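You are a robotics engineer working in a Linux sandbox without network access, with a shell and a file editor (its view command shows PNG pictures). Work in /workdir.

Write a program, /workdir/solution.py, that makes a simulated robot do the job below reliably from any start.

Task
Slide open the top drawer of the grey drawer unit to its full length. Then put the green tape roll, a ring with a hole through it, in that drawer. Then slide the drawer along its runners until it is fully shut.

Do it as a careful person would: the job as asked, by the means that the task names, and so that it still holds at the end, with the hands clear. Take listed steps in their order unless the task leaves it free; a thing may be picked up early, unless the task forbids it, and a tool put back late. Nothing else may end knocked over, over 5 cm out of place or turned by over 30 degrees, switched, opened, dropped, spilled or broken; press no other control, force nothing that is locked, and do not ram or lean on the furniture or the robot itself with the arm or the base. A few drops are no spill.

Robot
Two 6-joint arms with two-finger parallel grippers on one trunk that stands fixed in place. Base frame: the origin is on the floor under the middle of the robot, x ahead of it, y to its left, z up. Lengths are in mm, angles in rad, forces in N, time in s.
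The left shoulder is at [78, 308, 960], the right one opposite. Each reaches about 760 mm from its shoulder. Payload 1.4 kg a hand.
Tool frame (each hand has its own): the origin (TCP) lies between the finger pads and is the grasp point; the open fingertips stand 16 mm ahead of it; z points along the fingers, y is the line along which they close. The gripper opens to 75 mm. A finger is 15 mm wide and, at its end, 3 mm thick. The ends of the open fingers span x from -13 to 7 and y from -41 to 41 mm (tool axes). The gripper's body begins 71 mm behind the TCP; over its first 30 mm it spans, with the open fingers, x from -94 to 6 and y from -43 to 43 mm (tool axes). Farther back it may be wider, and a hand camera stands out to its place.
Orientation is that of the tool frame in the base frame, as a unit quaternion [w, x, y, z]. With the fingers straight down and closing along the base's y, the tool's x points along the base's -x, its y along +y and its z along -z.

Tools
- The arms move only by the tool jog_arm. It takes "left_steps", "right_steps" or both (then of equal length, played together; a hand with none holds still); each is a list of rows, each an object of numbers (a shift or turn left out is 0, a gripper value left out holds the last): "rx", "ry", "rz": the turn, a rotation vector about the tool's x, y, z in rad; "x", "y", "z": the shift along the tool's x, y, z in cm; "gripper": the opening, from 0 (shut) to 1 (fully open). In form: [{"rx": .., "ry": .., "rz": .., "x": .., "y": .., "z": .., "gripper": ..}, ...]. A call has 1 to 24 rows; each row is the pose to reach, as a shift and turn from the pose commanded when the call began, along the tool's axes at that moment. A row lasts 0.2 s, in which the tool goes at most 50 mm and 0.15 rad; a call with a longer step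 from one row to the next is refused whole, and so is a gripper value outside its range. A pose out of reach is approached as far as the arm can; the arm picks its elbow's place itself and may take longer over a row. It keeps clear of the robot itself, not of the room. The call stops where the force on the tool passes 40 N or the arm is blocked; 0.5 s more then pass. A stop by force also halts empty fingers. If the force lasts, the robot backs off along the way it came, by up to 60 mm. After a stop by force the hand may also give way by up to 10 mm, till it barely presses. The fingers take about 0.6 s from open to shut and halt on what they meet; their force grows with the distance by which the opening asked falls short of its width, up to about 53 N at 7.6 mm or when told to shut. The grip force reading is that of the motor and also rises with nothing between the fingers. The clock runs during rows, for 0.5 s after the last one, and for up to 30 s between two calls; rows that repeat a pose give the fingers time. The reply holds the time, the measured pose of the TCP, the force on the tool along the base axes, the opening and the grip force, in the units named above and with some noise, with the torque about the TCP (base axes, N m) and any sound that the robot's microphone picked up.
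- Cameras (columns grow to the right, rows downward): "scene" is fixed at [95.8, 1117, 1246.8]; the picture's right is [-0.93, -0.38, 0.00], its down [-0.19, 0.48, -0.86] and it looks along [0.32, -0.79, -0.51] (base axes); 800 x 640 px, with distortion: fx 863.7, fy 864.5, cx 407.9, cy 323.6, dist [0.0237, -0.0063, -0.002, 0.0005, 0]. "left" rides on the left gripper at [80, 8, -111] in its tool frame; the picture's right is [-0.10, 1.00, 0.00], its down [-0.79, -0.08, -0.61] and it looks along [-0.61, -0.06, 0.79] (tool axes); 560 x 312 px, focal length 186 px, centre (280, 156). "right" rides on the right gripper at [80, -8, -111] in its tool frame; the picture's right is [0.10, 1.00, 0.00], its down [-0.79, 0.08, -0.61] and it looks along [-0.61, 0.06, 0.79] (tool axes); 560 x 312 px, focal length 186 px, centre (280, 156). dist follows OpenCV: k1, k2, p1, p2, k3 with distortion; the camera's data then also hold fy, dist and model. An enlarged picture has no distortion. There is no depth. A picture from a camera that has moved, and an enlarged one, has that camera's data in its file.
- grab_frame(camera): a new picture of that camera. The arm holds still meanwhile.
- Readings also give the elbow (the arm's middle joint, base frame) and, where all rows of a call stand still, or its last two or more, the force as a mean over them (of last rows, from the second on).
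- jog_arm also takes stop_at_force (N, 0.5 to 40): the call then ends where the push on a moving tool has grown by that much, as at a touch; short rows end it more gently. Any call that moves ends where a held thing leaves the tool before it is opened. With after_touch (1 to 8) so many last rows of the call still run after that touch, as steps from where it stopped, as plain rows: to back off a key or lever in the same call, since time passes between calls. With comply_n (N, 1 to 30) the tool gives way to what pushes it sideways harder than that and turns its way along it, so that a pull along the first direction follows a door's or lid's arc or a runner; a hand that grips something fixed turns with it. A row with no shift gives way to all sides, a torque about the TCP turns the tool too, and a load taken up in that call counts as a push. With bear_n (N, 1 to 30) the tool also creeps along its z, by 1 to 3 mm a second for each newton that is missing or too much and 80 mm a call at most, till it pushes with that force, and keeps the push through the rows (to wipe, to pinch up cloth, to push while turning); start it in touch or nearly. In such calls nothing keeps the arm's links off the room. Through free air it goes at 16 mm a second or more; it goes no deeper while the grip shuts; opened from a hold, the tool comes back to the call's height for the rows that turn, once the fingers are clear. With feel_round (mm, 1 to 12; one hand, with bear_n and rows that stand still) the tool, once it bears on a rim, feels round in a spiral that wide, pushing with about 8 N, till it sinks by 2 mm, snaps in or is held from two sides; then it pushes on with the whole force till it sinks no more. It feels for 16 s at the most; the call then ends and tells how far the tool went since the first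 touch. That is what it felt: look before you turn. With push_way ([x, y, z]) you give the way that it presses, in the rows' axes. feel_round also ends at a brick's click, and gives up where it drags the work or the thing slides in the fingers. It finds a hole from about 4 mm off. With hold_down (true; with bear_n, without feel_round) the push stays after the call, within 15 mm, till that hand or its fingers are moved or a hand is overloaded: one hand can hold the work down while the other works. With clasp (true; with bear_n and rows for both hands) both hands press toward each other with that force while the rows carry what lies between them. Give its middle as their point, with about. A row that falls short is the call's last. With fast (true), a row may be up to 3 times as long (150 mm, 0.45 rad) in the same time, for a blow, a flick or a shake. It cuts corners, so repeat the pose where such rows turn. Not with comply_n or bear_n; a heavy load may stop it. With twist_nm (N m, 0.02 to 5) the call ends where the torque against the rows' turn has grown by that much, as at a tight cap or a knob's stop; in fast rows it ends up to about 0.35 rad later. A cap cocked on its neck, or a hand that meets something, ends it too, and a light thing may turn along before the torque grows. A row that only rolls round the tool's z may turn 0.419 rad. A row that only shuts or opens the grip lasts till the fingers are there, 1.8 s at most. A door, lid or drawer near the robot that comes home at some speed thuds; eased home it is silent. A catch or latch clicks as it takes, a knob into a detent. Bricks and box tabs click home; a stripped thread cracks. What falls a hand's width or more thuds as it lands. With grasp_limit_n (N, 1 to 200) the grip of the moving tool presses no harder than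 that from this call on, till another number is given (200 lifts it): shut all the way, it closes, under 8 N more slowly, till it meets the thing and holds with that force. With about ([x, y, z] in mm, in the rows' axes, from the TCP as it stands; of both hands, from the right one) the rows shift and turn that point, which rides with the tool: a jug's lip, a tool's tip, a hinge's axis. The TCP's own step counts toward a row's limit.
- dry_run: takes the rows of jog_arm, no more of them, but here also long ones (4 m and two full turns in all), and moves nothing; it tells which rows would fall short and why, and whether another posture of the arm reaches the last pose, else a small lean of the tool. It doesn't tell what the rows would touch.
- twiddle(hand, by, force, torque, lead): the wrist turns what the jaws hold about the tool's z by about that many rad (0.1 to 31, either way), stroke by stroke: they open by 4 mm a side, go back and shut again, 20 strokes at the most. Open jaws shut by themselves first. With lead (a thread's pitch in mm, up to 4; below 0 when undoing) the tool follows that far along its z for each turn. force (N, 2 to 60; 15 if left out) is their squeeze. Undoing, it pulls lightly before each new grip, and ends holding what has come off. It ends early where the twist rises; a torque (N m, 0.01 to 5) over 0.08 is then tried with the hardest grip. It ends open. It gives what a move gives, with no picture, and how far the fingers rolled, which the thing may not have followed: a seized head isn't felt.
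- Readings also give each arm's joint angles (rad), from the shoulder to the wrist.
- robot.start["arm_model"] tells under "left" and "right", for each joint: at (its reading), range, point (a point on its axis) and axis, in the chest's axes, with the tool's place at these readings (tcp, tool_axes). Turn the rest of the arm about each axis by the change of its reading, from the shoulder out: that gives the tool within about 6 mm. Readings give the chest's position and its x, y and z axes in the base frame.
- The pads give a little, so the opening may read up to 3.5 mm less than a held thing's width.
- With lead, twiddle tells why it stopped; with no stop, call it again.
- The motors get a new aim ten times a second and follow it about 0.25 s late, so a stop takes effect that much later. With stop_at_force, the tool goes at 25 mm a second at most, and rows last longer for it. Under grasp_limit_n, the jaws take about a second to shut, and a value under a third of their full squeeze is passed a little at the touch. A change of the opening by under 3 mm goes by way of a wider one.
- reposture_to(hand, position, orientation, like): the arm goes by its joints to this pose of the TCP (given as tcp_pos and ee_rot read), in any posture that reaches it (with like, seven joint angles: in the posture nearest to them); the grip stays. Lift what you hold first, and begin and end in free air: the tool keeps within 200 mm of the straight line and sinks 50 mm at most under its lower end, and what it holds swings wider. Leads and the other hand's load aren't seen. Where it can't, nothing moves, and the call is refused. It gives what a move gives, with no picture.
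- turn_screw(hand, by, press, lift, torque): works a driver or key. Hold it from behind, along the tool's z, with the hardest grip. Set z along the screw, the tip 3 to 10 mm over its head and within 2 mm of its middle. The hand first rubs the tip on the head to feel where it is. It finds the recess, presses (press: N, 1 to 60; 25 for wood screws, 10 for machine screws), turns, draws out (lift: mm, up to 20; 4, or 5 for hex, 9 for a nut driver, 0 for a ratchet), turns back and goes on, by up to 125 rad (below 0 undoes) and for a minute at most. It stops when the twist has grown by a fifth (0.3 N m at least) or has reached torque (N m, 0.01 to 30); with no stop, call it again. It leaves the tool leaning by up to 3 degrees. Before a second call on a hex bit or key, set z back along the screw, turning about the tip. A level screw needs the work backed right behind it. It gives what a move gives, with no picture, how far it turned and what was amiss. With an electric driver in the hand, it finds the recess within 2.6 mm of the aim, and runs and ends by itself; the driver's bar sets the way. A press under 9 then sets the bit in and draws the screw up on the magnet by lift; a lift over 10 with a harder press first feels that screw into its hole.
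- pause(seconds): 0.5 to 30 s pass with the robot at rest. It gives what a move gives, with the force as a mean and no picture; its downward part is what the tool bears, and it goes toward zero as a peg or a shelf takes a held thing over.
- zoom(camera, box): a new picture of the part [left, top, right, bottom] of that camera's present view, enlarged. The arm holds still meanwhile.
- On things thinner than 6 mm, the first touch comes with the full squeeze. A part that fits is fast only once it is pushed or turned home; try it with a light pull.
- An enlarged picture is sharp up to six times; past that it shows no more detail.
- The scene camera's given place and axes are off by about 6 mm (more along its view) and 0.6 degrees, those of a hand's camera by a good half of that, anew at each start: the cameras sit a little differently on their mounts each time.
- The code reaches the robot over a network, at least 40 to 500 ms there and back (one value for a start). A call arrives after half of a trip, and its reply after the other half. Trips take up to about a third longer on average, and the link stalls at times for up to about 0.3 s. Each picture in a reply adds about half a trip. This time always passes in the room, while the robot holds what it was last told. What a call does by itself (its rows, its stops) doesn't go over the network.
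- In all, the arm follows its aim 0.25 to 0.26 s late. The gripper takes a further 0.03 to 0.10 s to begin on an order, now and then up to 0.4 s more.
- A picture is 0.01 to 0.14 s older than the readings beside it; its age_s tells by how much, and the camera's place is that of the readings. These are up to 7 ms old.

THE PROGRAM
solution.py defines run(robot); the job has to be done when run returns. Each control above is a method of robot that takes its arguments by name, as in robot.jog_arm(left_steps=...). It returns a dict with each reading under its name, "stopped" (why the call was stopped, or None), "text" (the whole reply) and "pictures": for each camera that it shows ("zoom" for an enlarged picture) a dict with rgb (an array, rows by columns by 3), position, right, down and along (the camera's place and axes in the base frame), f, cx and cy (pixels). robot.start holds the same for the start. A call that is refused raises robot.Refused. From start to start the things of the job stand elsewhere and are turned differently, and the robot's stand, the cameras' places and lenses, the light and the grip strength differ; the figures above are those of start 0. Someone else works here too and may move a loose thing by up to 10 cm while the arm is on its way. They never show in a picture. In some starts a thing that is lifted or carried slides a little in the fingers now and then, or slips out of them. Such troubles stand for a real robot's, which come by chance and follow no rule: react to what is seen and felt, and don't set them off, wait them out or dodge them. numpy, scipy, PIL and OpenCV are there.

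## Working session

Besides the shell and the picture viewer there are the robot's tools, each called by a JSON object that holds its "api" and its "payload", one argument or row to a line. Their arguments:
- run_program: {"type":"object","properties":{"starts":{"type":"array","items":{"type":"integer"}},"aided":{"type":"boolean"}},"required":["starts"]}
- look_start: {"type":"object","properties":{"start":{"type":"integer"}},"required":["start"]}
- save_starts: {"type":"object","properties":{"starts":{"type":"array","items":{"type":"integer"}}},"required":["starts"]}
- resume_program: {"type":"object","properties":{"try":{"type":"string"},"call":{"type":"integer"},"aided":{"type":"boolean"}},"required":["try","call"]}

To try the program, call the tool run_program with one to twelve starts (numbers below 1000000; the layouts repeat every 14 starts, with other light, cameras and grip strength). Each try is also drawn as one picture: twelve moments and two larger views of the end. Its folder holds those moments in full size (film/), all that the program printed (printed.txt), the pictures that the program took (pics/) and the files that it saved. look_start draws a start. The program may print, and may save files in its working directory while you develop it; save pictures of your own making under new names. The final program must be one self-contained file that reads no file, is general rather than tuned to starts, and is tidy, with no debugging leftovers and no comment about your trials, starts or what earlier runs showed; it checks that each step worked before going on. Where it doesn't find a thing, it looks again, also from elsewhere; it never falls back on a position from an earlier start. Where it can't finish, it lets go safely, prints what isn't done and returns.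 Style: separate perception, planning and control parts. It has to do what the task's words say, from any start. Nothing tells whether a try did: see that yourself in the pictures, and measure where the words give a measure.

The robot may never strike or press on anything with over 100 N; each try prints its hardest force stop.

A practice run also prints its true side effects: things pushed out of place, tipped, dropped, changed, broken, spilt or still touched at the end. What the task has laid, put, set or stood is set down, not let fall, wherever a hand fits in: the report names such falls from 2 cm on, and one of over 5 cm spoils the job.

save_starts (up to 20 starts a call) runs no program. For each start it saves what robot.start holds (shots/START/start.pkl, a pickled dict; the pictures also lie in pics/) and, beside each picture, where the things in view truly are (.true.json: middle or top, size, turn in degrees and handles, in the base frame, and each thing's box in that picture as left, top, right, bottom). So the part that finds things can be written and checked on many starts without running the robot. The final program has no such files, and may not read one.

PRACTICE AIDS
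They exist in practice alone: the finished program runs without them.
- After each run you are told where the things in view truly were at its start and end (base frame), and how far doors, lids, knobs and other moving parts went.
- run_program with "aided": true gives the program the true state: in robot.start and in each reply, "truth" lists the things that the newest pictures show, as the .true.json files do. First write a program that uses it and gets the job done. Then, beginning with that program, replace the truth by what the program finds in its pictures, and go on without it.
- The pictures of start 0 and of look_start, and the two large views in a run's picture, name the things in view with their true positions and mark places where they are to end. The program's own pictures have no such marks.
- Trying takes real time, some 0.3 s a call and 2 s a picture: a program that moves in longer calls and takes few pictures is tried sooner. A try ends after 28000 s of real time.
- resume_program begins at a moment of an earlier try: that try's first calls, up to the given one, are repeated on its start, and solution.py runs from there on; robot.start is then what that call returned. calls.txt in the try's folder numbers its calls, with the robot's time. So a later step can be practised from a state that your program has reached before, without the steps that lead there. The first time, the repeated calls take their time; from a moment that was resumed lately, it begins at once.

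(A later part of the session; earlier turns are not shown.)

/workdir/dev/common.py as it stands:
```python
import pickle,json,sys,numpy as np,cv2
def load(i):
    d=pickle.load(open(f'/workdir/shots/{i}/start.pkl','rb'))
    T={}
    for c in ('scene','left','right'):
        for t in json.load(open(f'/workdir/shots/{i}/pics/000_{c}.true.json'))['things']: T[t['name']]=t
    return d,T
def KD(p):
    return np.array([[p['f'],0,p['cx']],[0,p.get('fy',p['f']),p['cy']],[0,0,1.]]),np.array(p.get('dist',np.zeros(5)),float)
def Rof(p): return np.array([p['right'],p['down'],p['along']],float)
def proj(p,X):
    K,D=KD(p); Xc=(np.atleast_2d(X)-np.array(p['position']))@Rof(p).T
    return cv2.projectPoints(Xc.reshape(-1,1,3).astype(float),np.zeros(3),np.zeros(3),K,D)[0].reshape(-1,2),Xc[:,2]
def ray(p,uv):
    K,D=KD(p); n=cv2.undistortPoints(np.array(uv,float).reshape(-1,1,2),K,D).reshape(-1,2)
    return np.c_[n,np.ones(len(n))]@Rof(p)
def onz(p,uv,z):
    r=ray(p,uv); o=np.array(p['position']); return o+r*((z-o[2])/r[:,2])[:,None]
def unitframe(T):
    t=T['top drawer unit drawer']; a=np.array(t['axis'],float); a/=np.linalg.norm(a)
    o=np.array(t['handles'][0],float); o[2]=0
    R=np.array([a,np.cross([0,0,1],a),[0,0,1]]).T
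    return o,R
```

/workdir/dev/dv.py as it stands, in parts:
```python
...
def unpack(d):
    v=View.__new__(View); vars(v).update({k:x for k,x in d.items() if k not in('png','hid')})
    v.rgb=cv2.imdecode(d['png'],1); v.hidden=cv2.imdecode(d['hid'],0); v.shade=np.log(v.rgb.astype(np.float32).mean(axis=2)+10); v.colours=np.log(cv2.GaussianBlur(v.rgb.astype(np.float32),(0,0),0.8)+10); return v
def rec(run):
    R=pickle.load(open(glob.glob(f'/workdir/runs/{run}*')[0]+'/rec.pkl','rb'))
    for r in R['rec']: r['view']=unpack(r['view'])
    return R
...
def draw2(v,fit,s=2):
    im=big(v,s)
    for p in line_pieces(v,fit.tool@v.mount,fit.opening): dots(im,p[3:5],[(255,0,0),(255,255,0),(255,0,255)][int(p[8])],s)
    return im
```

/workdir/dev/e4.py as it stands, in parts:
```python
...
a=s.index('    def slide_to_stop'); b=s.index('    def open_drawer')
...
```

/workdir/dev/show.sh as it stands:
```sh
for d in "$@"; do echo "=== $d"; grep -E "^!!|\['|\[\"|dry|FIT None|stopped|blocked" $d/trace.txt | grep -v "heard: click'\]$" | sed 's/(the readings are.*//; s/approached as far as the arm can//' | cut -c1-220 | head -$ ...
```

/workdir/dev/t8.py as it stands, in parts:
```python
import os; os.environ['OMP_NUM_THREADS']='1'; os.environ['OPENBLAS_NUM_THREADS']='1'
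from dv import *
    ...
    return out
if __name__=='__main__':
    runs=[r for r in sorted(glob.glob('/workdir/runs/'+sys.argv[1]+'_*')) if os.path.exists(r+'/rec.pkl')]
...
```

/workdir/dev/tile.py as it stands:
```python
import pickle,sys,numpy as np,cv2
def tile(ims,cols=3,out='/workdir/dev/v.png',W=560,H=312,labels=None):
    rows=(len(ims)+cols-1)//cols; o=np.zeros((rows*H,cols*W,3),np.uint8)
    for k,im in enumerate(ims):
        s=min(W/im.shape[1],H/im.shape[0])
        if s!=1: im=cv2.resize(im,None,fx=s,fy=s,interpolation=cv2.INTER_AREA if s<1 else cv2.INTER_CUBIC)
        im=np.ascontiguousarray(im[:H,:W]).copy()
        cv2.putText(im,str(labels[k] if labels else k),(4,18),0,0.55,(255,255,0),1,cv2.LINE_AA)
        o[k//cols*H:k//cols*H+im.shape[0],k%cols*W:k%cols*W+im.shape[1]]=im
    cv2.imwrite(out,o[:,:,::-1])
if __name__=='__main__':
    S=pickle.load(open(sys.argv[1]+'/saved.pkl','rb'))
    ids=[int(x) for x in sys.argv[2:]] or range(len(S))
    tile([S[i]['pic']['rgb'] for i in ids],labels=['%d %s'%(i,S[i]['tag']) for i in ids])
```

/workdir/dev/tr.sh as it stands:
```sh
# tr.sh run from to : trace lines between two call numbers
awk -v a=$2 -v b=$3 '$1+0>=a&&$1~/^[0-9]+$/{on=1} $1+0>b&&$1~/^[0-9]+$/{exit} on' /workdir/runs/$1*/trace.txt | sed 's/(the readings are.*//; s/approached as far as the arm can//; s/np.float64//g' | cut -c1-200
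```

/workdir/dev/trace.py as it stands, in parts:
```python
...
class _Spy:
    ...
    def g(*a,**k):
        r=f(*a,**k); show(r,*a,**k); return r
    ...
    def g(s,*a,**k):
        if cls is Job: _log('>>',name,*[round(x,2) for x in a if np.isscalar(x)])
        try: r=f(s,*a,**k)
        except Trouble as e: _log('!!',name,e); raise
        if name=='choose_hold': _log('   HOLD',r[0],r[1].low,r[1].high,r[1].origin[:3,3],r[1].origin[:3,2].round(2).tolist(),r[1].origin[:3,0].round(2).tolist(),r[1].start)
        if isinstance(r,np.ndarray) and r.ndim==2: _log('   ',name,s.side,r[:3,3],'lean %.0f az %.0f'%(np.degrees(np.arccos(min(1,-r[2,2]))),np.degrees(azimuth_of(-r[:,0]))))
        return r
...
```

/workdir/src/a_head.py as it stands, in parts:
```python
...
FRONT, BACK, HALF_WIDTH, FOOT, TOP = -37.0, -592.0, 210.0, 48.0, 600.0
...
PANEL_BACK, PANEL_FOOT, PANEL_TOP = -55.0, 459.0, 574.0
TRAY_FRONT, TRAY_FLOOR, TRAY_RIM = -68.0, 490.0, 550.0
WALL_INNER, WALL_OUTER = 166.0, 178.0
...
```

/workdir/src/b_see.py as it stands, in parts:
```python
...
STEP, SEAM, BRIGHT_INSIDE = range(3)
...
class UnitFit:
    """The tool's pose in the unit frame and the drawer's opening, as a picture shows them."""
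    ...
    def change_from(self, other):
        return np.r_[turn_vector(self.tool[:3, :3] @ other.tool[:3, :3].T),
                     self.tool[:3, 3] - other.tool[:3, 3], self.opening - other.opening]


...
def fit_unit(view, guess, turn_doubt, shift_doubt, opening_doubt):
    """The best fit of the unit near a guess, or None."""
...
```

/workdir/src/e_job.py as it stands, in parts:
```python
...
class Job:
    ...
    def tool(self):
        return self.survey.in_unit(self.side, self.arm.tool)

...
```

```bash
cd /workdir; for r in 031_start12 031_start9 030_start26; do echo "=== $r"; awk '/stroke -1/{on=1} on' runs/$r/trace.txt | sed 's/(the readings are.*//; s/approached as far as the arm can//; s/np.float64//g; s/hand out of reach, ://' | cut -c1-190 | head -48; done
```

```text
=== 031_start12
>> stroke -1
>> choose_hold -1
 HOLD right 95.0 395.0 [0. 172. 536.] [-0.0, 0.0, -1.0] [1.0, -0.0, -0.0] 350.0
>> take_hold
132 t227 r 11 [345.8 170.8 596.9] lag [0.7 0.4 -1.4] [-0.4 -0. -0. ] F [0 0 1] w 51.7 
133 t228 r 1 [347.7 172.3 592.2] lag [3. 0.1 -2.6] [-0.4 0.2 -0. ] F [-1 -1 1] w 51.7 
134 FIT score 107 share 0.78 open 455.7 true 455.0 chg [-0.5 1.3 0.5] [-10.7 1.7 -10.8 0.7] yaw 179.2 mount [-1.3 3.7 2.8]
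135 t231 r 2 [351.6 173.2 565.6] lag [1.4 -1.1 -2.2] [-0.1 0.2 0.2] F [-1 2 2] w 51.7 
136 t233 r 4 [349.9 171.6 535.7] lag [1.5 -0.6 -1.9] [-0.1 0.2 0.2] F [1 0 2] w 51.7 
137 t234 r 1 [349.4 171.7 535.3] lag [2. -0.7 -1.5] [-0. 0.3 0.1] F [-1 1 3] w 11.9 
>> slide -1 255.0
138 t236 r 5 [346.8 171.4 535. ] lag [-7.4 -0.5 -1.2] [0.1 -0.9 -0. ] F [3 0 3] w 11.9 
139 t238 r 5 [344.8 171.6 535.2] lag [-17.4 -0.7 -1.4] [0.2 -2.7 -0.1] F [4 -1 1] w 11.9 
140 t240 r 5 [342.6 171.1 535.6] lag [-27.2 -0.2 -1.8] [0. -4.3 -0.1] F [5 0 1] w 11.9 
141 t242 r 5 [337.4 171.2 535.8] lag [-34. -0.2 -2. ] [0.1 -5.7 -0.1] F [6 0 1] w 11.9 
142 t247 r 24 [118.9 170.4 528.7] lag [-48.8 0.6 5.1] [-0. -10.3 -0.2] F [3 0 0] w 11.9 
143 t248 r 1 [132.3 171.3 520.6] lag [-71.9 -0.4 13.2] [-0.2 -12.5 -0.3] F [-2 0 -1] w 12.0 ['right  row 1 (row 1: the arm is stretched; short by 11.0 mm and 0.0 rad)']
144 t251 r 11 [96.1 166.8 539.8] lag [36. 4.2 -18.3] [0.9 5.9 0.2] F [-1 0 8] w 11.9 
145 t252 r 1 [130.8 169.5 522.1] lag [1.2 1.5 -0.6] [0.3 0.6 0.1] F [4 0 3] w 52.0 
146 t254 r 4 [135.2 169.6 570. ] lag [-3.2 1.4 6.5] [0.2 -0.2 0.1] F [-4 0 -4] w 52.0 
>> stroke -1
>> choose_hold -1
 HOLD right 90.0 395.0 [-52.5 120. 546. ] [-0.0, 0.0, -1.0] [0.0, -1.0, -0.0] None
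>> take_hold
148 t261 r 18 [190.4 121. 616. ] lag [-4.5 -1.3 3.9] [-0.7 0. 0.2] F [-2 -1 -3] w 65.8 
149 FIT score 86 share 0.78 open 228.6 true 230.6 chg [0.6 -0.1 0.1] [2.8 5.5 0.7 -10. ] yaw 179.0 mount [-1.3 3.7 2.8]
151 t264 r 1 [171.3 120.3 622.9] lag [0.2 -1.6 -1. ] [0.5 0.4 0. ] F [1 1 1] w 65.8 
152 t265 r 1 [171.5 120.1 620.8] lag [4.8 -1.7 -3.8] [0.9 0.2 0. ] F [0 1 2] w 65.8 
153 FIT score 100 share 0.80 open 226.1 true 230.6 chg [0. 0. -0.2] [-2.7 0.8 -0.8 -2.5] yaw 178.9 mount [-1.3 3.7 2.8]
154 t268 r 3 [179.7 120.7 591.2] lag [-1.3 -2.4 -2. ] [0.1 0.3 0. ] F [1 1 2] w 65.8 
155 t269 r 1 [170.8 119.2 593.3] lag [1.5 -1.6 -2.2] [0.8 0.3 0. ] F [3 1 2] w 65.8 
156 t271 r 6 [174.3 119.6 546.9] lag [0.8 -1.2 -3.1] [0.3 0.3 0. ] F [2 0 2] w 65.8 
157 t272 r 1 [174.2 119.9 546.8] lag [0.9 -1.5 -3. ] [0.3 0.2 -0.1] F [4 1 6] w 30.1 
>> slide -1 136.11
158 t274 r 5 [164.4 120.2 546.7] lag [-1.3 -1.8 -2.9] [0.1 0.2 -0.1] F [7 1 6] w 30.1 
159 t277 r 13 [36.3 118.6 546.7] lag [0.5 -0.2 -2.9] [0.4 0.3 -0.2] F [8 1 6] w 30.1 
160 t278 r 1 [35.9 118.7 547. ] lag [0.9 -0.3 -3.2] [0.4 0.2 -0.2] F [4 -1 2] w 66.0 
161 t280 r 6 [36. 118.9 616.3] lag [-2.5 -1.1 5.1] [-0. 0.2 -0.2] F [-7 -1 -4] w 66.0 
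>> stroke -1
>> choose_hold -1
 HOLD right -25.0 165.0 [0. 0. 516.] [-0.71, 0.0, -0.71] [0.0, 1.0, -0.0] None
>> take_hold
163 t288 r 24 [105.2 31.1 617. ] lag [-3.3 -2.4 5.5] [0.4 -0.7 -0.1] F [-4 -4 -6] w 37.8 
164 t291 r 8 [128.4 3.8 618.2] lag [-3.7 -4.8 4.6] [0.4 -0.9 -0.1] F [-1 -1 -2] w 37.8 
165 FIT score 111 share 0.77 open 92.2 true 95.4 chg [-1.1 -1.6 -0.5] [0.9 -4.5 9.4 4. ] yaw 178.8 mount [-1.3 3.7 2.8]
167 t294 r 3 [126.4 -4.7 563.4] lag [1.7 1.8 -4.3] [0.5 0.2 -0.4] F [1 2 5] w 37.8 
168 t295 r 1 [132.1 -0.7 553.7] lag [0.7 2.5 -3.2] [0.5 0.2 -0.4] F [0 0 2] w 37.8 
169 FIT score 163 share 0.86 open 96.4 true 95.4 chg [0.2 0.4 -0.3] [3.6 0.8 0.3 4.1] yaw 178.8 mount [-1.3 3.7 2.8]
=== 031_start9
>> stroke -1
>> choose_hold -1
 HOLD right 85.0 380.0 [0. 172. 536.] [-0.0, 0.0, -1.0] [1.0, -0.0, -0.0] 350.0
>> take_hold
123 t185 r 14 [349.3 167.9 593.6] lag [-3.1 4.2 0.4] [0.4 -0.3 0.1] F [-1 -2 0] w 52.1 
124 FIT score 110 share 0.71 open 455.6 true 455.0 chg [0.1 1.1 -0.8] [-8. -3.9 6. 0.6] yaw -179.8 mount [-4.8 2.7 -0.4]
125 t187 r 3 [344.7 173.1 568.7] lag [2.2 3.1 -2.3] [0.2 0.4 0. ] F [0 -1 4] w 52.1 
126 t188 r 1 [348.3 173.2 564.9] lag [4. 1.9 -1.2] [0.3 0.4 0. ] F [-2 0 2] w 52.1 
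127 t189 r 4 [352.9 173.1 536.9] lag [1.1 0.8 -2.1] [0.2 0.1 0. ] F [0 1 2] w 52.1 
128 t190 r 1 [353. 171.8 536.8] lag [1. 2.1 -2. ] [0.5 0.1 -0.1] F [-1 -1 2] w 12.0 
>> slide -1 265.0
129 t192 r 5 [351.9 172.4 537. ] lag [-9.9 1.5 -2.2] [0.3 -1.2 -0.2] F [2 -2 3] w 12.0 
130 t194 r 5 [348.7 172.2 536.6] lag [-18.7 1.7 -1.8] [-0. -2.7 -0.1] F [4 -3 1] w 11.9 
131 t195 r 5 [346.4 172.5 536.6] lag [-28.4 1.4 -1.8] [-0. -4.6 -0.2] F [5 -5 1] w 11.9 
132 t197 r 5 [341.5 172.3 536.9] lag [-35.5 1.6 -2.1] [-0.1 -5.9 -0.2] F [6 -4 0] w 11.9 
133 t202 r 24 [102.4 173.9 538.3] lag [-30.4 0. -3.5] [-0.3 -6.5 -0.2] F [12 0 9] w 11.9 
134 t203 r 2 [76.1 173.7 543.1] lag [-23.6 0.2 -8.3] [-0.1 -4.6 -0.2] F [6 -1 7] w 11.9 ['right  row 2 (row 2: the arm is stretched; short by 5.0 mm and 0.0 rad)']
135 t204 r 3 [98.1 174.6 535.9] lag [-25.5 1.2 9. ] [-0.3 -5.2 -0.2] F [-13 -2 -8] w 12.0 
136 t205 r 1 [82.4 173.9 536.1] lag [-9.8 1.9 8.8] [-0. -1.9 0. ] F [-3 0 -3] w 51.9 
137 t206 r 4 [75.6 173.6 594.5] lag [-3. 2.2 5.4] [-0. -0.9 0. ] F [-8 -1 -5] w 51.9 
>> stroke -1
>> choose_hold -1
 HOLD right 0.0 205.0 [0. 0. 516.] [-0.5, 0.0, -0.87] [0.0, 1.0, -0.0] None
>> take_hold
139 t213 r 19 [198.7 -2.9 626. ] lag [4.1 5. -5.3] [-0. 0.6 -0.6] F [-1 -1 1] w 38.3 
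140 t214 r 1 [207.2 2.4 618.1] lag [3.1 2.6 -4.4] [0.1 0.5 -0.2] F [-1 0 4] w 38.3 
141 FIT score 91 share 0.79 open 192.7 true 197.5 chg [0.5 -0.8 0.6] [-5.3 7.2 -6.8 14. ] yaw -179.8 mount [-4.8 2.7 -0.4]
143 t216 r 2 [222.6 0.1 563.2] lag [0.7 2.5 -4. ] [0.2 0.3 -0.2] F [0 2 4] w 38.3 
144 FIT score 121 share 0.80 open 198.8 true 197.5 chg [0. 0. -0.1] [4.7 -0.1 0.8 6.1] yaw -179.8 mount [-4.8 2.7 -0.4]
145 t218 r 3 [213.3 -0.5 542.6] lag [1.2 3. -4.6] [-0.4 0.2 -0.3] F [1 1 4] w 38.3 
146 t220 r 4 [197.3 -2. 516.3] lag [2.7 5.1 -4.9] [-0.7 0.5 -0.1] F [2 0 1] w 38.3 
147 t221 r 1 [197.5 -2. 515.8] lag [2.5 5.1 -4.4] [-0.4 0.4 -0.1] F [1 1 5] w 11.8 
>> slide -1 198.8
148 t222 r 5 [192.6 -1.4 515.6] lag [-4.6 4.5 -4.2] [-0.1 0.2 -0.1] F [6 0 8] w 11.8 
149 t224 r 5 [180.4 -1.1 515.8] lag [-4.4 4.1 -4.4] [-0. 0.1 -0.1] F [5 2 7] w 11.8 
150 t228 r 16 [27.6 0.9 517.1] lag [-3.3 2.1 -5.7] [0.4 -0.6 -0. ] F [9 3 8] w 11.8 
151 t229 r 5 [15.4 1.2 517.1] lag [-2.4 1.8 -5.7] [0.5 -0.8 -0. ] F [7 2 7] w 11.8 
152 t231 r 5 [-1.8 1.3 517.7] lag [2.8 1.7 -6.3] [-0.5 -0.2 -0. ] F [13 6 10] w 11.8 ['heard: click']
153 t232 r 3 [-2.7 1.4 517.3] lag [-2.3 1.6 -5.9] [0.9 -0.9 0.1] F [9 4 9] w 11.8 
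154 t234 r 1 [-2.3 0.1 518.1] lag [-2.7 2.9 -6.7] [0.9 -0.9 0.2] F [-1 0 0] w 37.6 
155 t236 r 4 [24. 5.4 553.2] lag [-1.5 -2.4 5.8] [1. -0.1 0.4] F [-9 -4 -8] w 37.6 
156 t236 r 1 [23.8 -1.8 566. ] lag [-0.1 -0.4 5.5] [0.5 0.3 0.3] F [-3 -3 -5] w 37.6 
158 t237 r 1 [23.8 -1.8 566. ] lag [-0.1 -0.4 5.5] [0.5 0.3 0.3] F [-4 -1 -4] w 37.6 
159 FIT score 114 share 0.70 open -0.1 true 0.1 chg [0.1 -0.5 -0.1] [2.7 -2.5 -0.4 -0.1] yaw -179.9 mount [-4.8 2.7 -0.4]
>> clear_hand
161 t243 r 21 [199.6 100. 894.7] lag [-1.6 0.3 3.9] [-0.2 -0.6 0.6] F [-1 0 -2] w 74.5 
cpu 40.121863178
=== 030_start26
>> stroke -1
>> choose_hold -1
 HOLD right 85.0 385.0 [0. 172. 536.] [-0.0, 0.0, -1.0] [1.0, -0.0, -0.0] 350.0
>> take_hold
123 t196 r 11 [345.4 169.5 596.5] lag [0.9 1. -1.6] [-0.7 0.1 -0.1] F [-1 -1 0] w 51.9 
124 t197 r 1 [347.5 172.6 592.4] lag [3.4 0.4 -2.9] [-0.6 0.6 -0.2] F [-2 -1 2] w 51.9 
125 FIT score 110 share 0.78 open 456.0 true 455.0 chg [0. 2.3 2.2] [-6. 1.6 -7. 1. ] yaw 179.4 mount [2.2 -0.6 -2.3]
126 t200 r 2 [351.5 173.1 565.6] lag [1.9 -0.7 -2.6] [-0.3 0.4 0.3] F [-1 -1 2] w 51.9 
127 t201 r 4 [351.5 172.6 534.7] lag [0.4 -1.3 -1.3] [-0.4 0. 0.2] F [0 0 3] w 51.9 
128 t202 r 1 [351.1 171.9 534.6] lag [0.8 -0.6 -1.2] [-0.1 0.1 0.2] F [0 -1 3] w 11.7 
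>> slide -1 265.0
129 t204 r 5 [349. 172.2 534.4] lag [-9.1 -0.9 -1. ] [-0.3 -1.2 -0.1] F [3 -1 2] w 11.7 
130 t206 r 5 [346.9 171.7 534.5] lag [-19. -0.3 -1.1] [-0.2 -2.7 -0.1] F [4 0 0] w 11.7 
131 t208 r 5 [343.9 171.6 534.9] lag [-28. -0.3 -1.5] [-0.3 -4.4 -0.2] F [5 -1 1] w 11.7 
132 t209 r 5 [337.8 171.7 535.2] lag [-33.9 -0.4 -1.8] [-0.3 -5.5 -0.2] F [5 -1 1] w 11.7 
133 t215 r 24 [122.9 172. 528.1] lag [-51.4 -0.7 5.3] [-0.4 -10.5 -0.2] F [2 -1 0] w 11.7 
134 t216 r 2 [141.6 173. 518.1] lag [-89.5 -1.7 15.3] [-0.6 -13.4 -0.4] F [-3 0 -2] w 11.8 ['right  row 1 (row 1: the arm is stretched; short by 10.0 mm and 0.0 rad)']
135 t219 r 12 [110.7 169.5 536.4] lag [30.8 3. -17.8] [0.4 4.6 0.1] F [1 -1 7] w 11.7 
136 t220 r 1 [134.5 171.1 523.9] lag [7. 1.4 -5.3] [0.1 0.8 0. ] F [1 0 2] w 51.8 
137 t222 r 4 [143.6 171.3 569.2] lag [-2.2 1.1 4.4] [-0. -0.4 0. ] F [-4 -1 -5] w 51.8 
138 t222 r 1 [140.8 170.4 578.4] lag [-8.5 1.8 4.9] [-0. -1.3 -0. ] F [0 0 -3] w 51.8 
>> stroke -1
>> choose_hold -1
 HOLD right 90.0 400.0 [-52.5 120. 546. ] [-0.0, 0.0, -1.0] [0.0, -1.0, -0.0] None
>> take_hold
140 t229 r 18 [197.5 121.6 616.7] lag [-3.7 -2.2 2.8] [-0.6 0.1 0.2] F [-2 1 -5] w 66.0 
141 FIT score 81 share 0.75 open 234.5 true 234.6 chg [0.6 -0.5 0.3] [5. 3.8 -1.4 -12.1] yaw 179.2 mount [2.2 -0.6 -2.3]
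143 t232 r 1 [178.1 120. 621.4] lag [0.2 -2.2 -0.6] [0.4 -0. 0.4] F [2 0 1] w 66.0 
144 FIT score 102 share 0.84 open 230.8 true 234.6 chg [-0.6 0. 0. ] [-4.1 2. -1. -3.7] yaw 179.2 mount [2.2 -0.6 -2.3]
145 t234 r 3 [177.8 118.9 596.8] lag [0.6 -1. -4.4] [0.2 -0.2 0.1] F [2 1 3] w 66.0 
146 t235 r 1 [178.5 119.3 592.5] lag [0.4 -0.3 -3.9] [0.2 -0.2 0.1] F [1 1 3] w 66.0 
147 t237 r 6 [178.5 120. 546.3] lag [0.2 -0.3 -4.1] [0.2 -0.2 0.1] F [1 0 3] w 66.0 
148 t238 r 1 [177.7 120.3 545.4] lag [1. -0.5 -3.2] [0.2 -0.2 0.1] F [2 0 3] w 29.9 
>> slide -1 140.77
149 t240 r 5 [168.9 120.4 545.5] lag [-2.2 -0.7 -3.3] [0. -0. 0.] F [6 1 4] w 29.9 
150 t243 r 14 [35.4 118.7 543.8] lag [-0.7 1. -1.6] [-0.2 -0.1 0. ] F [11 1 6] w 29.9 
151 t244 r 1 [32.1 118.4 546.3] lag [2.6 1.3 -4.1] [0. -0. 0.2] F [3 0 3] w 66.3 
152 t246 r 6 [33.1 116.9 614.7] lag [-2.9 0.1 5.2] [-0.1 -0. 0.4] F [-7 0 -4] w 66.3 
>> stroke -1
>> choose_hold -1
 HOLD right -25.0 165.0 [0. 0. 516.] [-0.71, 0.0, -0.71] [0.0, 1.0, -0.0] None
>> take_hold
153 dry ort: row 4 (row 4: joint 6 at its end (1 is at the shoulder); short by 22.0 mm and 3.002 rad; another post
155 t254 r 24 [99. 37.6 631.1] lag [-3.5 -1.7 4.1] [0.3 -0.6 0.1] F [-6 -3 -6] w 38.1 
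156 t257 r 10 [122.4 0.5 625.5] lag [2.6 -1.1 -3.1] [-0.5 -0.2 -0.7] F [-1 -1 1] w 38.1 
157 t258 r 1 [126.3 -2.8 622.4] lag [3.7 1.7 -6.4] [-0.5 0.3 -0.4] F [-1 0 2] w 38.1 
158 FIT score 109 share 0.74 open 90.0 true 91.5 chg [-1.1 -0.9 -0.8] [3.2 -3.2 10. 1.5] yaw 179.0 mount [2.2 -0.6 -2.3]
160 t261 r 3 [130.4 -0. 559.2] lag [-0.9 0.6 -5.8] [0. 0.3 -0.3] F [3 2 5] w 38.1 
```

```bash
cd /workdir; cat dev/dv.py | head -50; cat > dev/t11.py <<'EOF'
import pickle,glob,re,numpy as np
rows=[]
for f in sorted(glob.glob('/workdir/runs/*/rec.pkl')):
    run=f.split('/')[-2]
    if int(run[:3])<16: continue
    R=pickle.load(open(f,'rb')); tr=open(f.replace('rec.pkl','trace.txt')).read().split('\n')
    for r in R['rec']:
        if r['kind']=='unit' and r['now'] is not None and r['doubt'][2]>=10 and r['fit']:
            i=[k for k,l in enumerate(tr) if l.startswith('%d FIT'%r['n'])][0]
            sl=max(k for k in range(i) if tr[k].startswith('>> slide'))
            if any('FIT' in l for l in tr[sl:i]): continue
            hold=[l for l in tr[:sl] if 'HOLD' in l][-1]
            kind='wall' if '172.' in hold else 'front' if '-52.5' in hold else 'bar'
            oor=any('out of reach' in l for l in tr[sl:i])
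            rows.append((kind,tr[sl].split()[2],oor,r['guess']['opening']-r['now'],r['fit']['opening']-r['now'],r['fit']['share'],run,r['n']))
for key in sorted({r[:3] for r in rows}):
    s=[r for r in rows if r[:3]==key]; g=np.array([r[3] for r in s]); e=np.array([r[4] for r in s])
    print(key,len(s),'guess err mean %.1f sd %.1f min %.0f max %.0f | fit err mean %.1f sd %.1f max %.0f'%(g.mean(),g.std(),g.min(),g.max(),e.mean(),e.std(),abs(e).max()))
print([(r[6],r[7],round(r[3]),round(r[4]),round(r[5],2)) for r in rows if abs(r[3])>15 or abs(r[4])>9])
EOF
python3 dev/t11.py
```

```text
import sys,time,glob,json,pickle
src=''.join(open(f).read() for f in sorted(glob.glob('/workdir/src/[a-e]_*.py')))
exec(compile(src,'src','exec'))
from tile import tile
from common import load
np.set_printoptions(precision=1,suppress=True,linewidth=170)
def unitframe(T):
    t=T['top drawer unit drawer']; a=normed(t['axis'])
    o=np.array(t['handles'][0],float)-a*t['now']; o[2]=0
    return pose(np.array([a,np.cross(Z,a),Z]).T,o)
def toolof(d,s):
    q=d[s+'_ee_rot']; return pose(Rotation.from_quat([*q[1:],q[0]]).as_matrix(),d[s+'_tcp_pos'])
def draw(v,fit,mask=True):
    im=np.clip(255*(v.rgb/255.)**0.7,0,255).astype(np.uint8)
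    if mask: cv2.drawContours(im,cv2.findContours(v.hidden,0,1)[0],-1,(0,0,255),1)
    if fit is None: return im
    for p in line_pieces(v,fit.tool@v.mount,fit.opening):
        cv2.circle(im,tuple((p[3:5]*16).round().astype(int)),16,[(255,0,0),(255,255,0),(255,0,255)][int(p[8])],-1,cv2.LINE_AA,4)
    return im
def err(v,fit,U):
    T=U@fit.tool; return np.r_[np.degrees(turn_vector(T[:3,:3]@v.tool[:3,:3].T)),T[:3,3]-v.tool[:3,3]]
def unpack(d):
    v=View.__new__(View); vars(v).update({k:x for k,x in d.items() if k not in('png','hid')})
    v.rgb=cv2.imdecode(d['png'],1); v.hidden=cv2.imdecode(d['hid'],0); v.shade=np.log(v.rgb.astype(np.float32).mean(axis=2)+10); v.colours=np.log(cv2.GaussianBlur(v.rgb.astype(np.float32),(0,0),0.8)+10); return v
def rec(run):
    R=pickle.load(open(glob.glob(f'/workdir/runs/{run}*')[0]+'/rec.pkl','rb'))
    for r in R['rec']: r['view']=unpack(r['view'])
    return R
def big(v,s=2,g=0.6): return cv2.resize(np.clip(255*(v.rgb/255.)**g,0,255).astype(np.uint8),None,fx=s,fy=s,interpolation=cv2.INTER_CUBIC)
def dots(im,px,col,s=2,r=1.2):
    for p in np.reshape(px,(-1,2)):
        if abs(p).max()<5000: cv2.circle(im,tuple((((p+.5)*s-.5)*16).round().astype(int)),int(16*r),col,-1,cv2.LINE_AA,4)
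    return im
def draw2(v,fit,s=2):
    im=big(v,s)
    for p in line_pieces(v,fit.tool@v.mount,fit.opening): dots(im,p[3:5],[(255,0,0),(255,255,0),(255,0,255)][int(p[8])],s)
    return im
('bar', '-1', False) 53 guess err mean 1.5 sd 4.7 min -9 max 21 | fit err mean 0.7 sd 0.8 max 2
('bar', '1', False) 55 guess err mean 4.6 sd 5.1 min -6 max 17 | fit err mean -2.2 sd 2.7 max 8
('front', '-1', False) 26 guess err mean -3.7 sd 6.6 min -21 max 15 | fit err mean -1.4 sd 2.1 max 6
('front', '-1', True) 1 guess err mean 8.9 sd 0.0 min 9 max 9 | fit err mean -0.1 sd 0.0 max 0
('front', '1', False) 55 guess err mean 4.2 sd 18.6 min -9 max 136 | fit err mean 4.2 sd 18.6 max 136
('wall', '-1', False) 32 guess err mean -6.4 sd 6.4 min -20 max 11 | fit err mean -1.3 sd 6.4 max 15
('wall', '-1', True) 18 guess err mean -7.9 sd 14.7 min -37 max 13 | fit err mean -4.0 sd 8.8 max 35
('wall', '1', False) 58 guess err mean 7.1 sd 15.7 min -2 max 104 | fit err mean 6.5 sd 14.7 max 104
[('016_start16', 118, -11, -10, np.float64(0.7)), ('016_start23', 114, -16, -7, np.float64(0.79)), ('017_start28', 103, 2, 11, np.float64(0.67)), ('017_start28', 119, 15, -1, np.float64(0.55)), ('017_start32', 63, 0, 22, np.float64(0.6)), ('017_start32', 109, -2, 15, np.float64(0.69)), ('017_start32', 127, 21, 2, np.float64(0.57)), ('017_start33', 21, 17, -2, np.float64(0.76)), ('017_start33', 39, 11, 11, np.float64(0.72)), ('017_start33', 121, -9, 13, np.float64(0.69)), ('017_start34', 20, 15, 0, np.float64(0.74)), ('017_start34', 41, 136, 136, np.float64(0.75)), ('017_start34', 55, 104, 104, np.float64(0.72)), ('017_start34', 72, 51, 51, np.float64(0.69)), ('017_start34', 87, 20, 20, np.float64(0.68)), ('017_start34', 103, 20, 7, np.float64(0.82)), ('017_start34', 172, -8, -10, np.float64(0.79)), ('017_start34',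 188, -21, -3, np.float64(0.68)), ('017_start39', 39, 11, 11, np.float64(0.82)), ('018_start48', 20, 15, -2, np.float64(0.75)), ('018_start48', 41, 10, 10, np.float64(0.75)), ('018_start48', 61, 20, 1, np.float64(0.7)), ('018_start48', 132, -24, -3, np.float64(0.61)), ('018_start49', 35, 10, 10, np.float64(0.79)), ('018_start49', 55, 20, 5, np.float64(0.76)), ('018_start51', 138, -18, -7, np.float64(0.75)), ('019_start34', 39, 10, 10, np.float64(0.76)), ('019_start34', 57, 20, 2, np.float64(0.76)), ('019_start34', 101, -24, -6, np.float64(0.65)), ('019_start58', 112, -11, -12, np.float64(0.58)), ('019_start58', 124, -16, -4, np.float64(0.68)), ('023_start62', 109, -20, -5, np.float64(0.69)), ('023_start63', 56, 16, 4, np.float64(0.67)), ('027_start23', 141, -17, -6, np.float64(0.78)), ('027_start9', 133, -19, -4, np.float64(0.75)), ('029_start23', 124, -17, -7, np.float64(0.78)), ('030_start23', 131, -19, -4, np.float64(0.81)), ('031_start9', 141, -19, -5, np.float64(0.79)), ('033_start216', 63, 18, 2, np.float64(0.68)), ('033_start216', 140, -37, -35, np.float64(0.54))]
```

```bash
cd /workdir/dev; cat > t12.py <<'EOF'
import os; os.environ['OMP_NUM_THREADS']='1'; os.environ['OPENBLAS_NUM_THREADS']='1'
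from dv import *
import multiprocessing as mp
cv2.setNumThreads(1)
def cases():
    for f in sorted(glob.glob('/workdir/runs/*/rec.pkl')):
        run=f.split('/')[-2]
        if int(run[:3])<18: continue
        R=pickle.load(open(f,'rb')); tr=open(f.replace('rec.pkl','trace.txt')).read().split('\n')
        for r in R['rec']:
            if r['kind']=='unit' and r['now'] is not None and r['doubt'][2]>=10 and r['fit']:
                i=[k for k,l in enumerate(tr) if l.startswith('%d FIT'%r['n'])][0]
                last=[l for l in tr[:i] if l.startswith('>>')][-1]; hold=[l for l in tr[:i] if 'HOLD' in l][-1]
                if 'take_hold' in last and hold.endswith('None'): yield run,r
def work(c):
    run,r=c; v=unpack(r['view']); out={}
    for d in (10.,20.):
        for off in (-35,-20,0,20,35):
            f=fit_unit(v,UnitFit(r['guess']['tool'],r['now']+off),*r['doubt'][:2],d)
            out[d,off]=(f.opening-r['now'],f.tool[0,3]-f.opening,f.score,f.share) if f else (99,99,0,0)
    return run,r['n'],r['now'],out
if __name__=='__main__':
    C=list(cases()); print(len(C),flush=True)
    with mp.Pool(2) as p: A=p.map(work,C,1)
    pickle.dump(A,open('t12.pkl','wb'))
    for key in A[0][3]:
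        e=np.array([a[3][key][0] for a in A]); rel=np.array([a[3][key][1]-a[3][20.,0][1] for a in A])
        print(key,'opening err sd %.1f, >12: %d | relative err >6: %d  >12: %d'%(e.std(),(abs(e)>12).sum(),(abs(rel)>6).sum(),(abs(rel)>12).sum()))
EOF
time python3 t12.py
```

```text
94
(10.0, -35) opening err sd 9.2, >12: 26 | relative err >6: 28  >12: 28
(10.0, -20) opening err sd 5.0, >12: 5 | relative err >6: 5  >12: 5
(10.0, 0) opening err sd 3.0, >12: 1 | relative err >6: 2  >12: 2
(10.0, 20) opening err sd 10.3, >12: 11 | relative err >6: 8  >12: 8
(10.0, 35) opening err sd 14.7, >12: 39 | relative err >6: 33  >12: 33
(20.0, -35) opening err sd 5.7, >12: 13 | relative err >6: 19  >12: 19
(20.0, -20) opening err sd 3.5, >12: 1 | relative err >6: 3  >12: 3
(20.0, 0) opening err sd 6.1, >12: 2 | relative err >6: 0  >12: 0
(20.0, 20) opening err sd 9.0, >12: 7 | relative err >6: 3  >12: 3
(20.0, 35) opening err sd 12.1, >12: 20 | relative err >6: 20  >12: 20
real	6m42.211s
user	11m51.720s
sys	0m59.205s
```

```bash
cd /workdir/dev; python3 - <<'EOF'
import pickle,numpy as np
A=pickle.load(open('t12.pkl','rb'))
for d in (10.,20.):
    bad=0; E=[]
    for run,n,now,o in A:
        R=[v for k,v in o.items() if k[0]==d]; b=max(R,key=lambda v:v[2]); ref=o[20.,0]; E.append(b[0])
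        if abs(b[1]-ref[1])>6 or abs(b[0])>10: bad+=1; print(d,run,n,now,np.round(b,2),np.round(ref,2))
    print(d,'bad',bad,np.std(E))
right=np.array([v[2:] for a in A for v in a[3].values() if abs(v[1]-a[3][20.,0][1])<=6]); wrong=np.array([v[2:] for a in A for v in a[3].values() if abs(v[1]-a[3][20.,0][1])>6])
print('right share',np.percentile(right[:,1],[1,5,25,50]).round(2),'wrong',np.percentile(wrong[:,1],[25,50,75,95,100]).round(2))
ratio=[v[2]/a[3][20.,0][2] for a in A for v in a[3].values() if abs(v[1]-a[3][20.,0][1])>6]; print(np.percentile(ratio,[50,90,99,100]).round(2))
for run,n,now,o in A:
    if abs(o[10.,0][1]-o[20.,0][1])>6 or abs(o[20.,0][0])>9: print(run,n,now,np.round(o[10.,0],2),np.round(o[20.,0],2))
EOF
```

```text
10.0 019_start34 101 233.8 [ 36.97 -28.88  83.5    0.61] [ -4.14 -15.81  82.62   0.63]
10.0 019_start65 135 19.5 [ 33.78   3.73 100.86   0.6 ] [33.77  3.73 98.63  0.59]
10.0 027_start23 162 20.1 [ 32.81   2.65 100.52   0.6 ] [-0.11 35.74 99.5   0.75]
10.0 027_start26 20 172.7 [ 28.38 -71.47 101.51   0.62] [ -3.51 -49.9   99.22   0.71]
10.0 029_start21 136 197.9 [-23.68 -31.75  86.89   0.7 ] [ -6.98 -49.15  87.57   0.72]
10.0 030_start26 20 172.6 [ 30.91 -72.22 102.34   0.63] [ -1.97 -50.19  99.17   0.69]
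10.0 033_start216 140 231.2 [ 36.06 -38.85  83.25   0.65] [ 35.49 -38.91  80.76   0.64]
10.0 bad 7 9.399316899439608
20.0 019_start34 101 233.8 [ 36.63 -28.98  83.6    0.61] [ -4.14 -15.81  82.62   0.63]
20.0 019_start65 135 19.5 [ 33.77   3.73 100.86   0.6 ] [33.77  3.73 98.63  0.59]
20.0 027_start23 162 20.1 [ 32.8    2.65 100.54   0.6 ] [-0.11 35.74 99.5   0.75]
20.0 030_start26 20 172.6 [ 29.74 -71.62 101.78   0.64] [ -1.97 -50.19  99.17   0.69]
20.0 033_start216 140 231.2 [ 36.31 -38.81  83.19   0.65] [ 35.49 -38.91  80.76   0.64]
20.0 bad 5 8.615609531274162
right share [0.59 0.63 0.67 0.71] wrong [0.59 0.61 0.65 0.7  0.75]
[0.92 1.01 1.03 1.03]
018_start42 117 268.3 [  6.43 -35.58  79.55   0.75] [  9.77 -35.41  76.11   0.73]
019_start65 135 19.5 [-1.000e-02  3.760e+01  9.765e+01  7.300e-01] [33.77  3.73 98.63  0.59]
030_start23 131 197.7 [-9.05 10.25 94.23  0.81] [-9.25 10.23 94.42  0.8 ]
033_start216 140 231.2 [-12.92 -26.67  79.56   0.61] [ 35.49 -38.91  80.76   0.64]
```

```bash
cd /workdir/dev; cat > t13.py <<'EOF'
from dv import *
ims=[];labels=[]
for run,n in (('033_start216',140),('019_start34',101),('030_start26',20)):
    r=[x for x in rec(run)['rec'] if x['n']==n and x['kind']=='unit'][0]; v=r['view']
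    F=[fit_unit(v,UnitFit(r['guess']['tool'],r['now']+off),*r['doubt'][:2],d) for off,d in ((0,1.0),(35,10.))]
    for f in F:
        ims.append(draw2(v,f)); labels.append('%s open %.0f true %.0f sc %.0f sh %.2f'%(run,f.opening,r['now'],f.score,f.share)); print(labels[-1],f.change_from(UnitFit(**r['guess']))*[57,57,57,1,1,1,1],r['doubt'])
tile(ims,cols=2,W=900,H=502,labels=labels)
EOF
python3 t13.py
```

```text
033_start216 open 231 true 231 sc 80 sh 0.59 [ -2.1  -0.1   0.8  -8.2   8.9 -12.4  36.2] (np.float64(0.03700038355242368), np.float64(11.040122736775578), 10.0)
033_start216 open 267 true 231 sc 83 sh 0.65 [-2.2 -5.8  0.7 14.6 -9.2 25.4 72.6] (np.float64(0.03700038355242368), np.float64(11.040122736775578), 10.0)
019_start34 open 233 true 234 sc 83 sh 0.64 [ -2.7  -0.3   1.2 -10.9  11.8 -10.7  23.8] (np.float64(0.036632193557396234), np.float64(10.922301938366793), 10.0)
019_start34 open 271 true 234 sc 83 sh 0.61 [-2.7 -1.6  1.2 12.9 -2.8  5.4 61.1] (np.float64(0.036632193557396234), np.float64(10.922301938366793), 10.0)
030_start26 open 172 true 173 sc 97 sh 0.68 [-0.5  1.3  0.6 -3.8 -1.2 -9.8 -4.3] (np.float64(0.02468797784783771), np.float64(7.100152911308067), 10.0)
030_start26 open 204 true 173 sc 102 sh 0.63 [-0.6 -0.4  0.7  6.  11.   3.4 27.4] (np.float64(0.02468797784783771), np.float64(7.100152911308067), 10.0)
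```

View /workdir/dev/v.png

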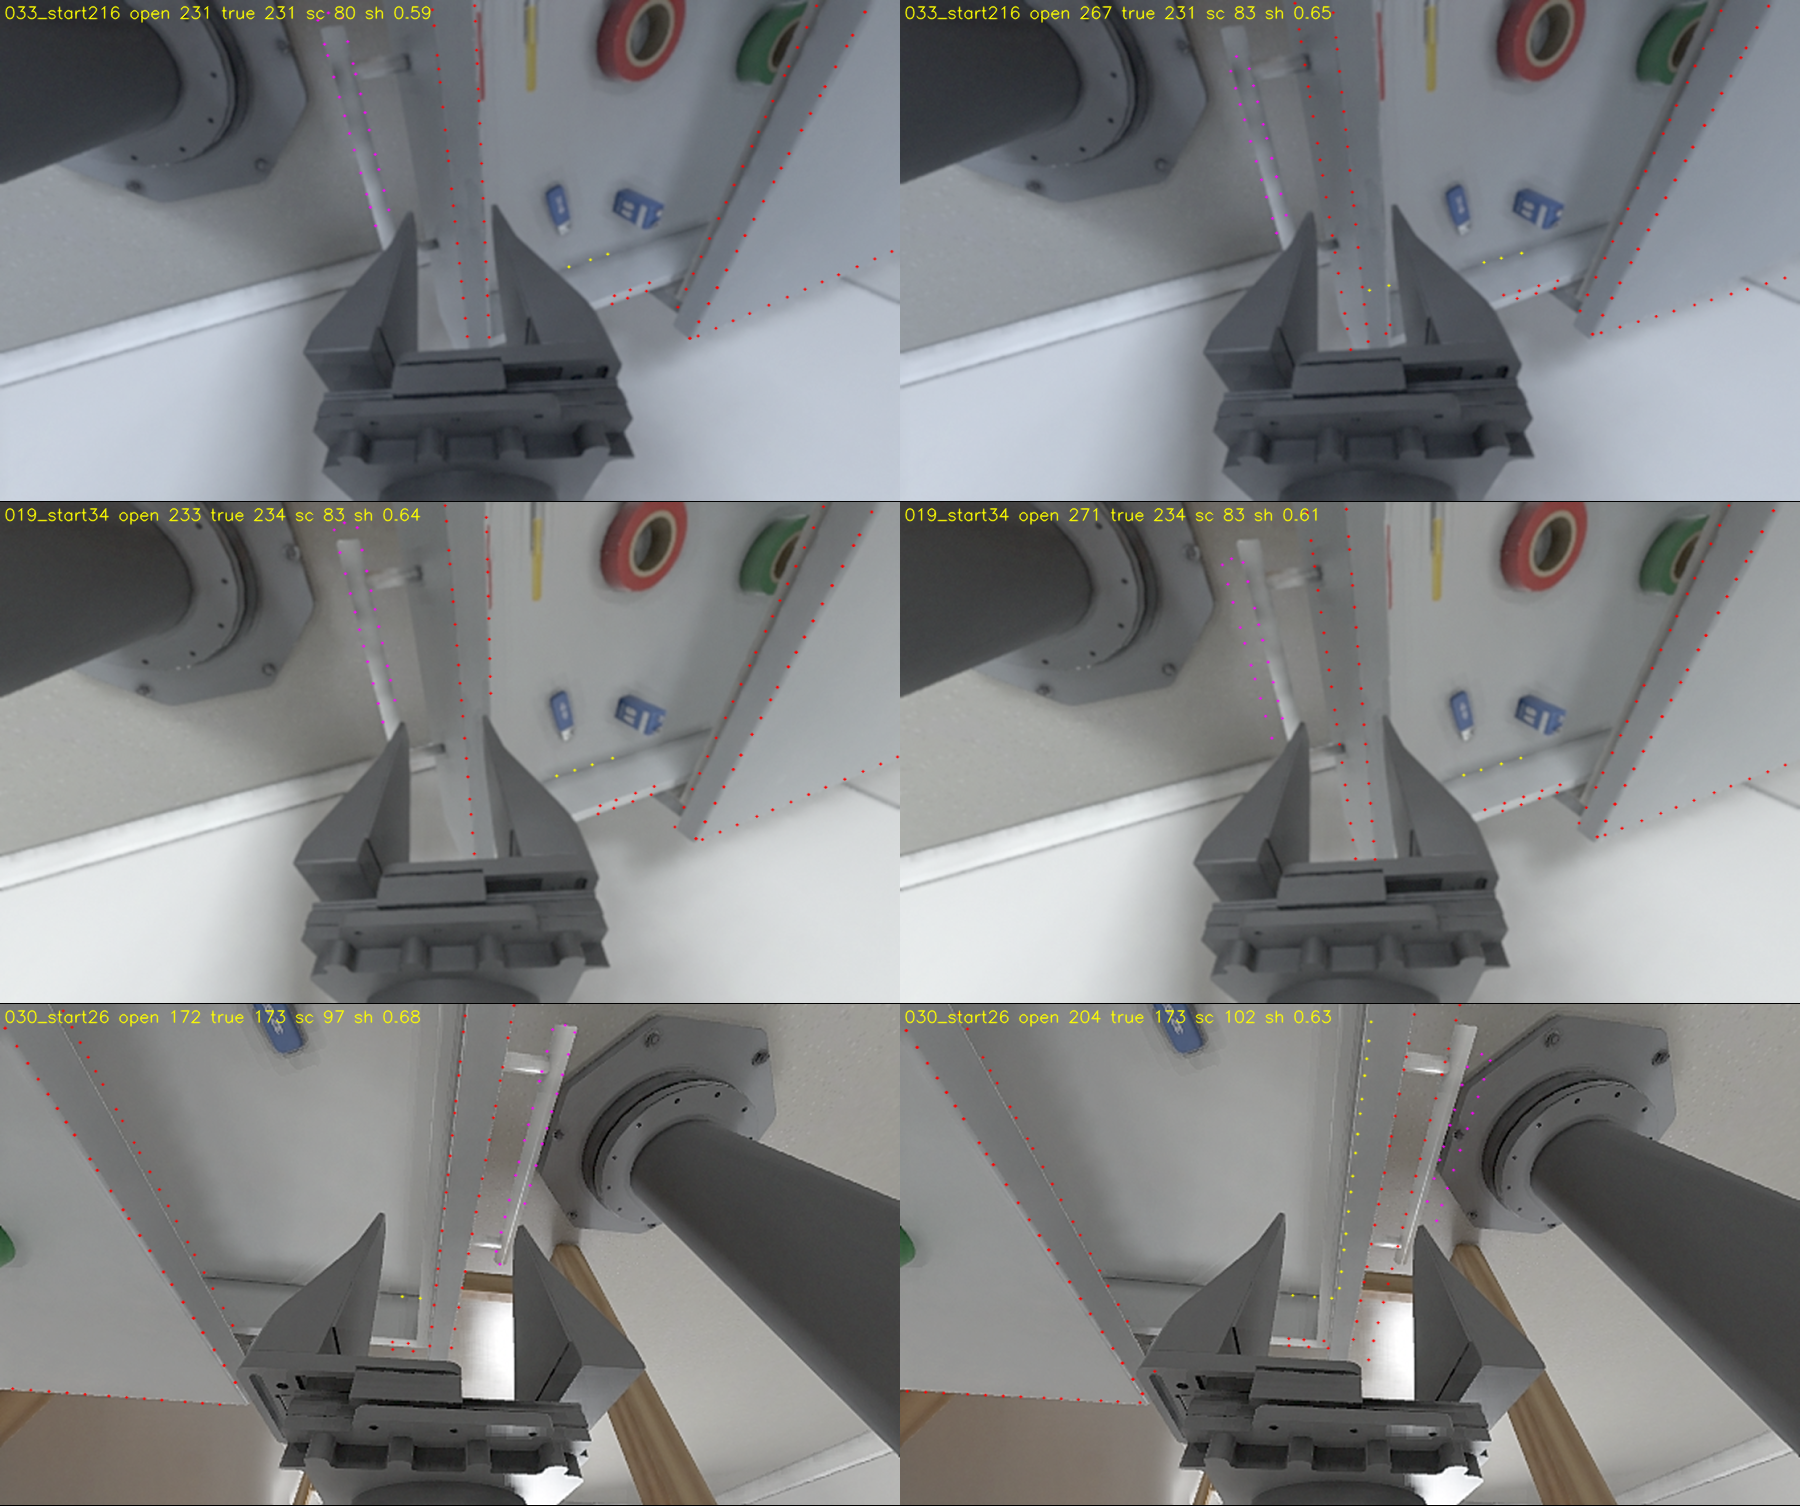

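```bash
cd /workdir/dev; cat > t14.py <<'EOF'
import os; os.environ['OMP_NUM_THREADS']='1'; os.environ['OPENBLAS_NUM_THREADS']='1'
import sys,glob,pickle
import dv
from dv import *
from t12 import cases
import multiprocessing as mp
cv2.setNumThreads(1)
base=dv.unit_lines
def variant(foot,bar,rim):
    def lines(eye,opening):
        L=base(eye,opening); by=X*opening
        if opening>25:
            if foot: L.append((np.array([FRONT,-HALF_WIDTH,PANEL_FOOT])+by,np.array([FRONT,HALF_WIDTH,PANEL_FOOT])+by,STEP,True,np.array([FRONT,-HALF_WIDTH,PANEL_FOOT])+by))
            if rim: L.append((np.array([TRAY_FRONT,-WALL_INNER,TRAY_RIM])+by,np.array([TRAY_FRONT,WALL_INNER,TRAY_RIM])+by,STEP,True,np.array([TRAY_FRONT,-WALL_INNER,TRAY_RIM])+by))
        L+= [l for l in L if l[2]==BRIGHT_INSIDE and l[3]]*bar
        return L
    return lines
def work(a):
    (run,r),key=a; v=unpack(r['view']); out={}
    dv.unit_lines=variant(*key)
    def go(off,d):
        f=fit_unit(v,UnitFit(r['guess']['tool'],r['now']+off),*r['doubt'][:2],d)
        return (f.opening-r['now'],f.tool[0,3]-f.opening,f.score,f.share) if f else (99,99,0,0)
    out['ref']=go(0,1.0)
    for off in (-35,-20,0,20,35): out[off]=go(off,15.)
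    return run,r['n'],r['now'],out
def report(key,A):
    s=''
    for off in (-35,-20,0,20,35): s+=' %d:%d'%(off,sum(abs(a[3][off][1]-a[3]['ref'][1])>8 for a in A))
    best=[max((v for k,v in a[3].items() if k!='ref'),key=lambda v:v[2]) for a in A]
    ratio=[v[2]/a[3]['ref'][2] for a in A for v in a[3].values() if abs(v[1]-a[3]['ref'][1])>8]
    print(key,'wrong by offset',s,'| best-of wrong',[(a[0],a[1]) for a,b in zip(A,best) if abs(b[1]-a[3]['ref'][1])>8],'ratio',np.percentile(ratio,[50,90,100]).round(2).tolist(),'ref share min %.2f'%min(a[3]['ref'][3] for a in A),flush=True)
if __name__=='__main__':
    C=list(cases())
    for key in eval(sys.argv[1]):
        with mp.Pool(2) as p: A=p.map(work,[(c,key) for c in C],1)
        pickle.dump(A,open('t14_%d%d%d.pkl'%key,'wb')); report(key,A)
EOF
time python3 t14.py "[(0,0,0),(1,1,0)]"
```

```text
(0, 0, 0) wrong by offset  -35:19 -20:2 0:1 20:6 35:24 | best-of wrong [('019_start34', 101), ('019_start65', 135), ('027_start23', 162), ('027_start26', 20), ('030_start26', 20), ('033_start216', 140)] ratio [0.95, 1.02, 1.04] ref share min 0.59
(1, 1, 0) wrong by offset  -35:30 -20:11 0:4 20:2 35:6 | best-of wrong [('019_start34', 101), ('023_start63', 21), ('023_start63', 119), ('026_start152', 20), ('027_start12', 21), ('027_start21', 143), ('027_start7', 132), ('029_start12', 21), ('029_start21', 136), ('031_start12', 23), ('033_start216', 140)] ratio [1.0, 1.1, 1.2] ref share min 0.52
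real	8m10.698s
user	14m11.768s
sys	1m27.209s
```

```bash
cd /workdir/dev; python3 - <<'EOF'
import pickle,numpy as np
for key in ('000','110'):
    A=pickle.load(open(f't14_{key}.pkl','rb'))
    for c in (0,0.2,0.35,0.5,0.6):
        sc=lambda v: v[2]*(1-c/max(v[3],0.05))
        best=[max((v for k,v in a[3].items() if k!='ref'),key=sc) for a in A]
        m=[sc(a[3]['ref'])-sc(v) for a in A for v in a[3].values() if abs(v[1]-a[3]['ref'][1])>8]
        print(key,c,[(a[0],a[1],round(b[1]-a[3]['ref'][1])) for a,b in zip(A,best) if abs(b[1]-a[3]['ref'][1])>8],np.percentile(m,[0,10,50]).round(1))
EOF
```

```text
000 0 [('019_start34', 101, -14), ('019_start65', 135, -34), ('027_start23', 162, -33), ('027_start26', 20, -21), ('030_start26', 20, -21), ('033_start216', 140, -14)] [-3.8 -2.2  4.8]
000 0.2 [('033_start216', 140, -14)] [-4.5 -0.9  6.4]
000 0.35 [('033_start216', 140, -14)] [-5.7 -0.9  8.2]
000 0.5 [('033_start216', 140, -14)] [-6.8 -0.8  9. ]
000 0.6 [('033_start216', 140, -14)] [-7.5 -0.9  9.3]
110 0 [('019_start34', 101, -16), ('023_start63', 21, 22), ('023_start63', 119, 23), ('026_start152', 20, 20), ('027_start12', 21, 18), ('027_start21', 143, 23), ('027_start7', 132, 24), ('029_start12', 21, 19), ('029_start21', 136, 23), ('031_start12', 23, 18), ('033_start216', 140, -16)] [-16.7  -9.7   0.1]
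110 0.2 [('019_start34', 101, -16), ('023_start63', 119, 23), ('026_start152', 20, 20), ('027_start21', 143, 23), ('027_start7', 132, 24), ('029_start12', 21, 19), ('029_start21', 136, 23), ('033_start216', 140, -16)] [-13.5  -6.5   3.7]
110 0.35 [('019_start34', 101, -16), ('023_start63', 119, 23), ('026_start152', 20, 20), ('027_start21', 143, 23), ('029_start21', 136, 23), ('033_start216', 140, -16)] [-11.1  -4.2   4.6]
110 0.5 [('019_start34', 101, -16), ('026_start152', 20, 20), ('033_start216', 140, -16)] [-11.1  -5.    6.7]
110 0.6 [('019_start34', 101, -16), ('033_start216', 140, -14)] [-12.6  -5.7   8.3]
```

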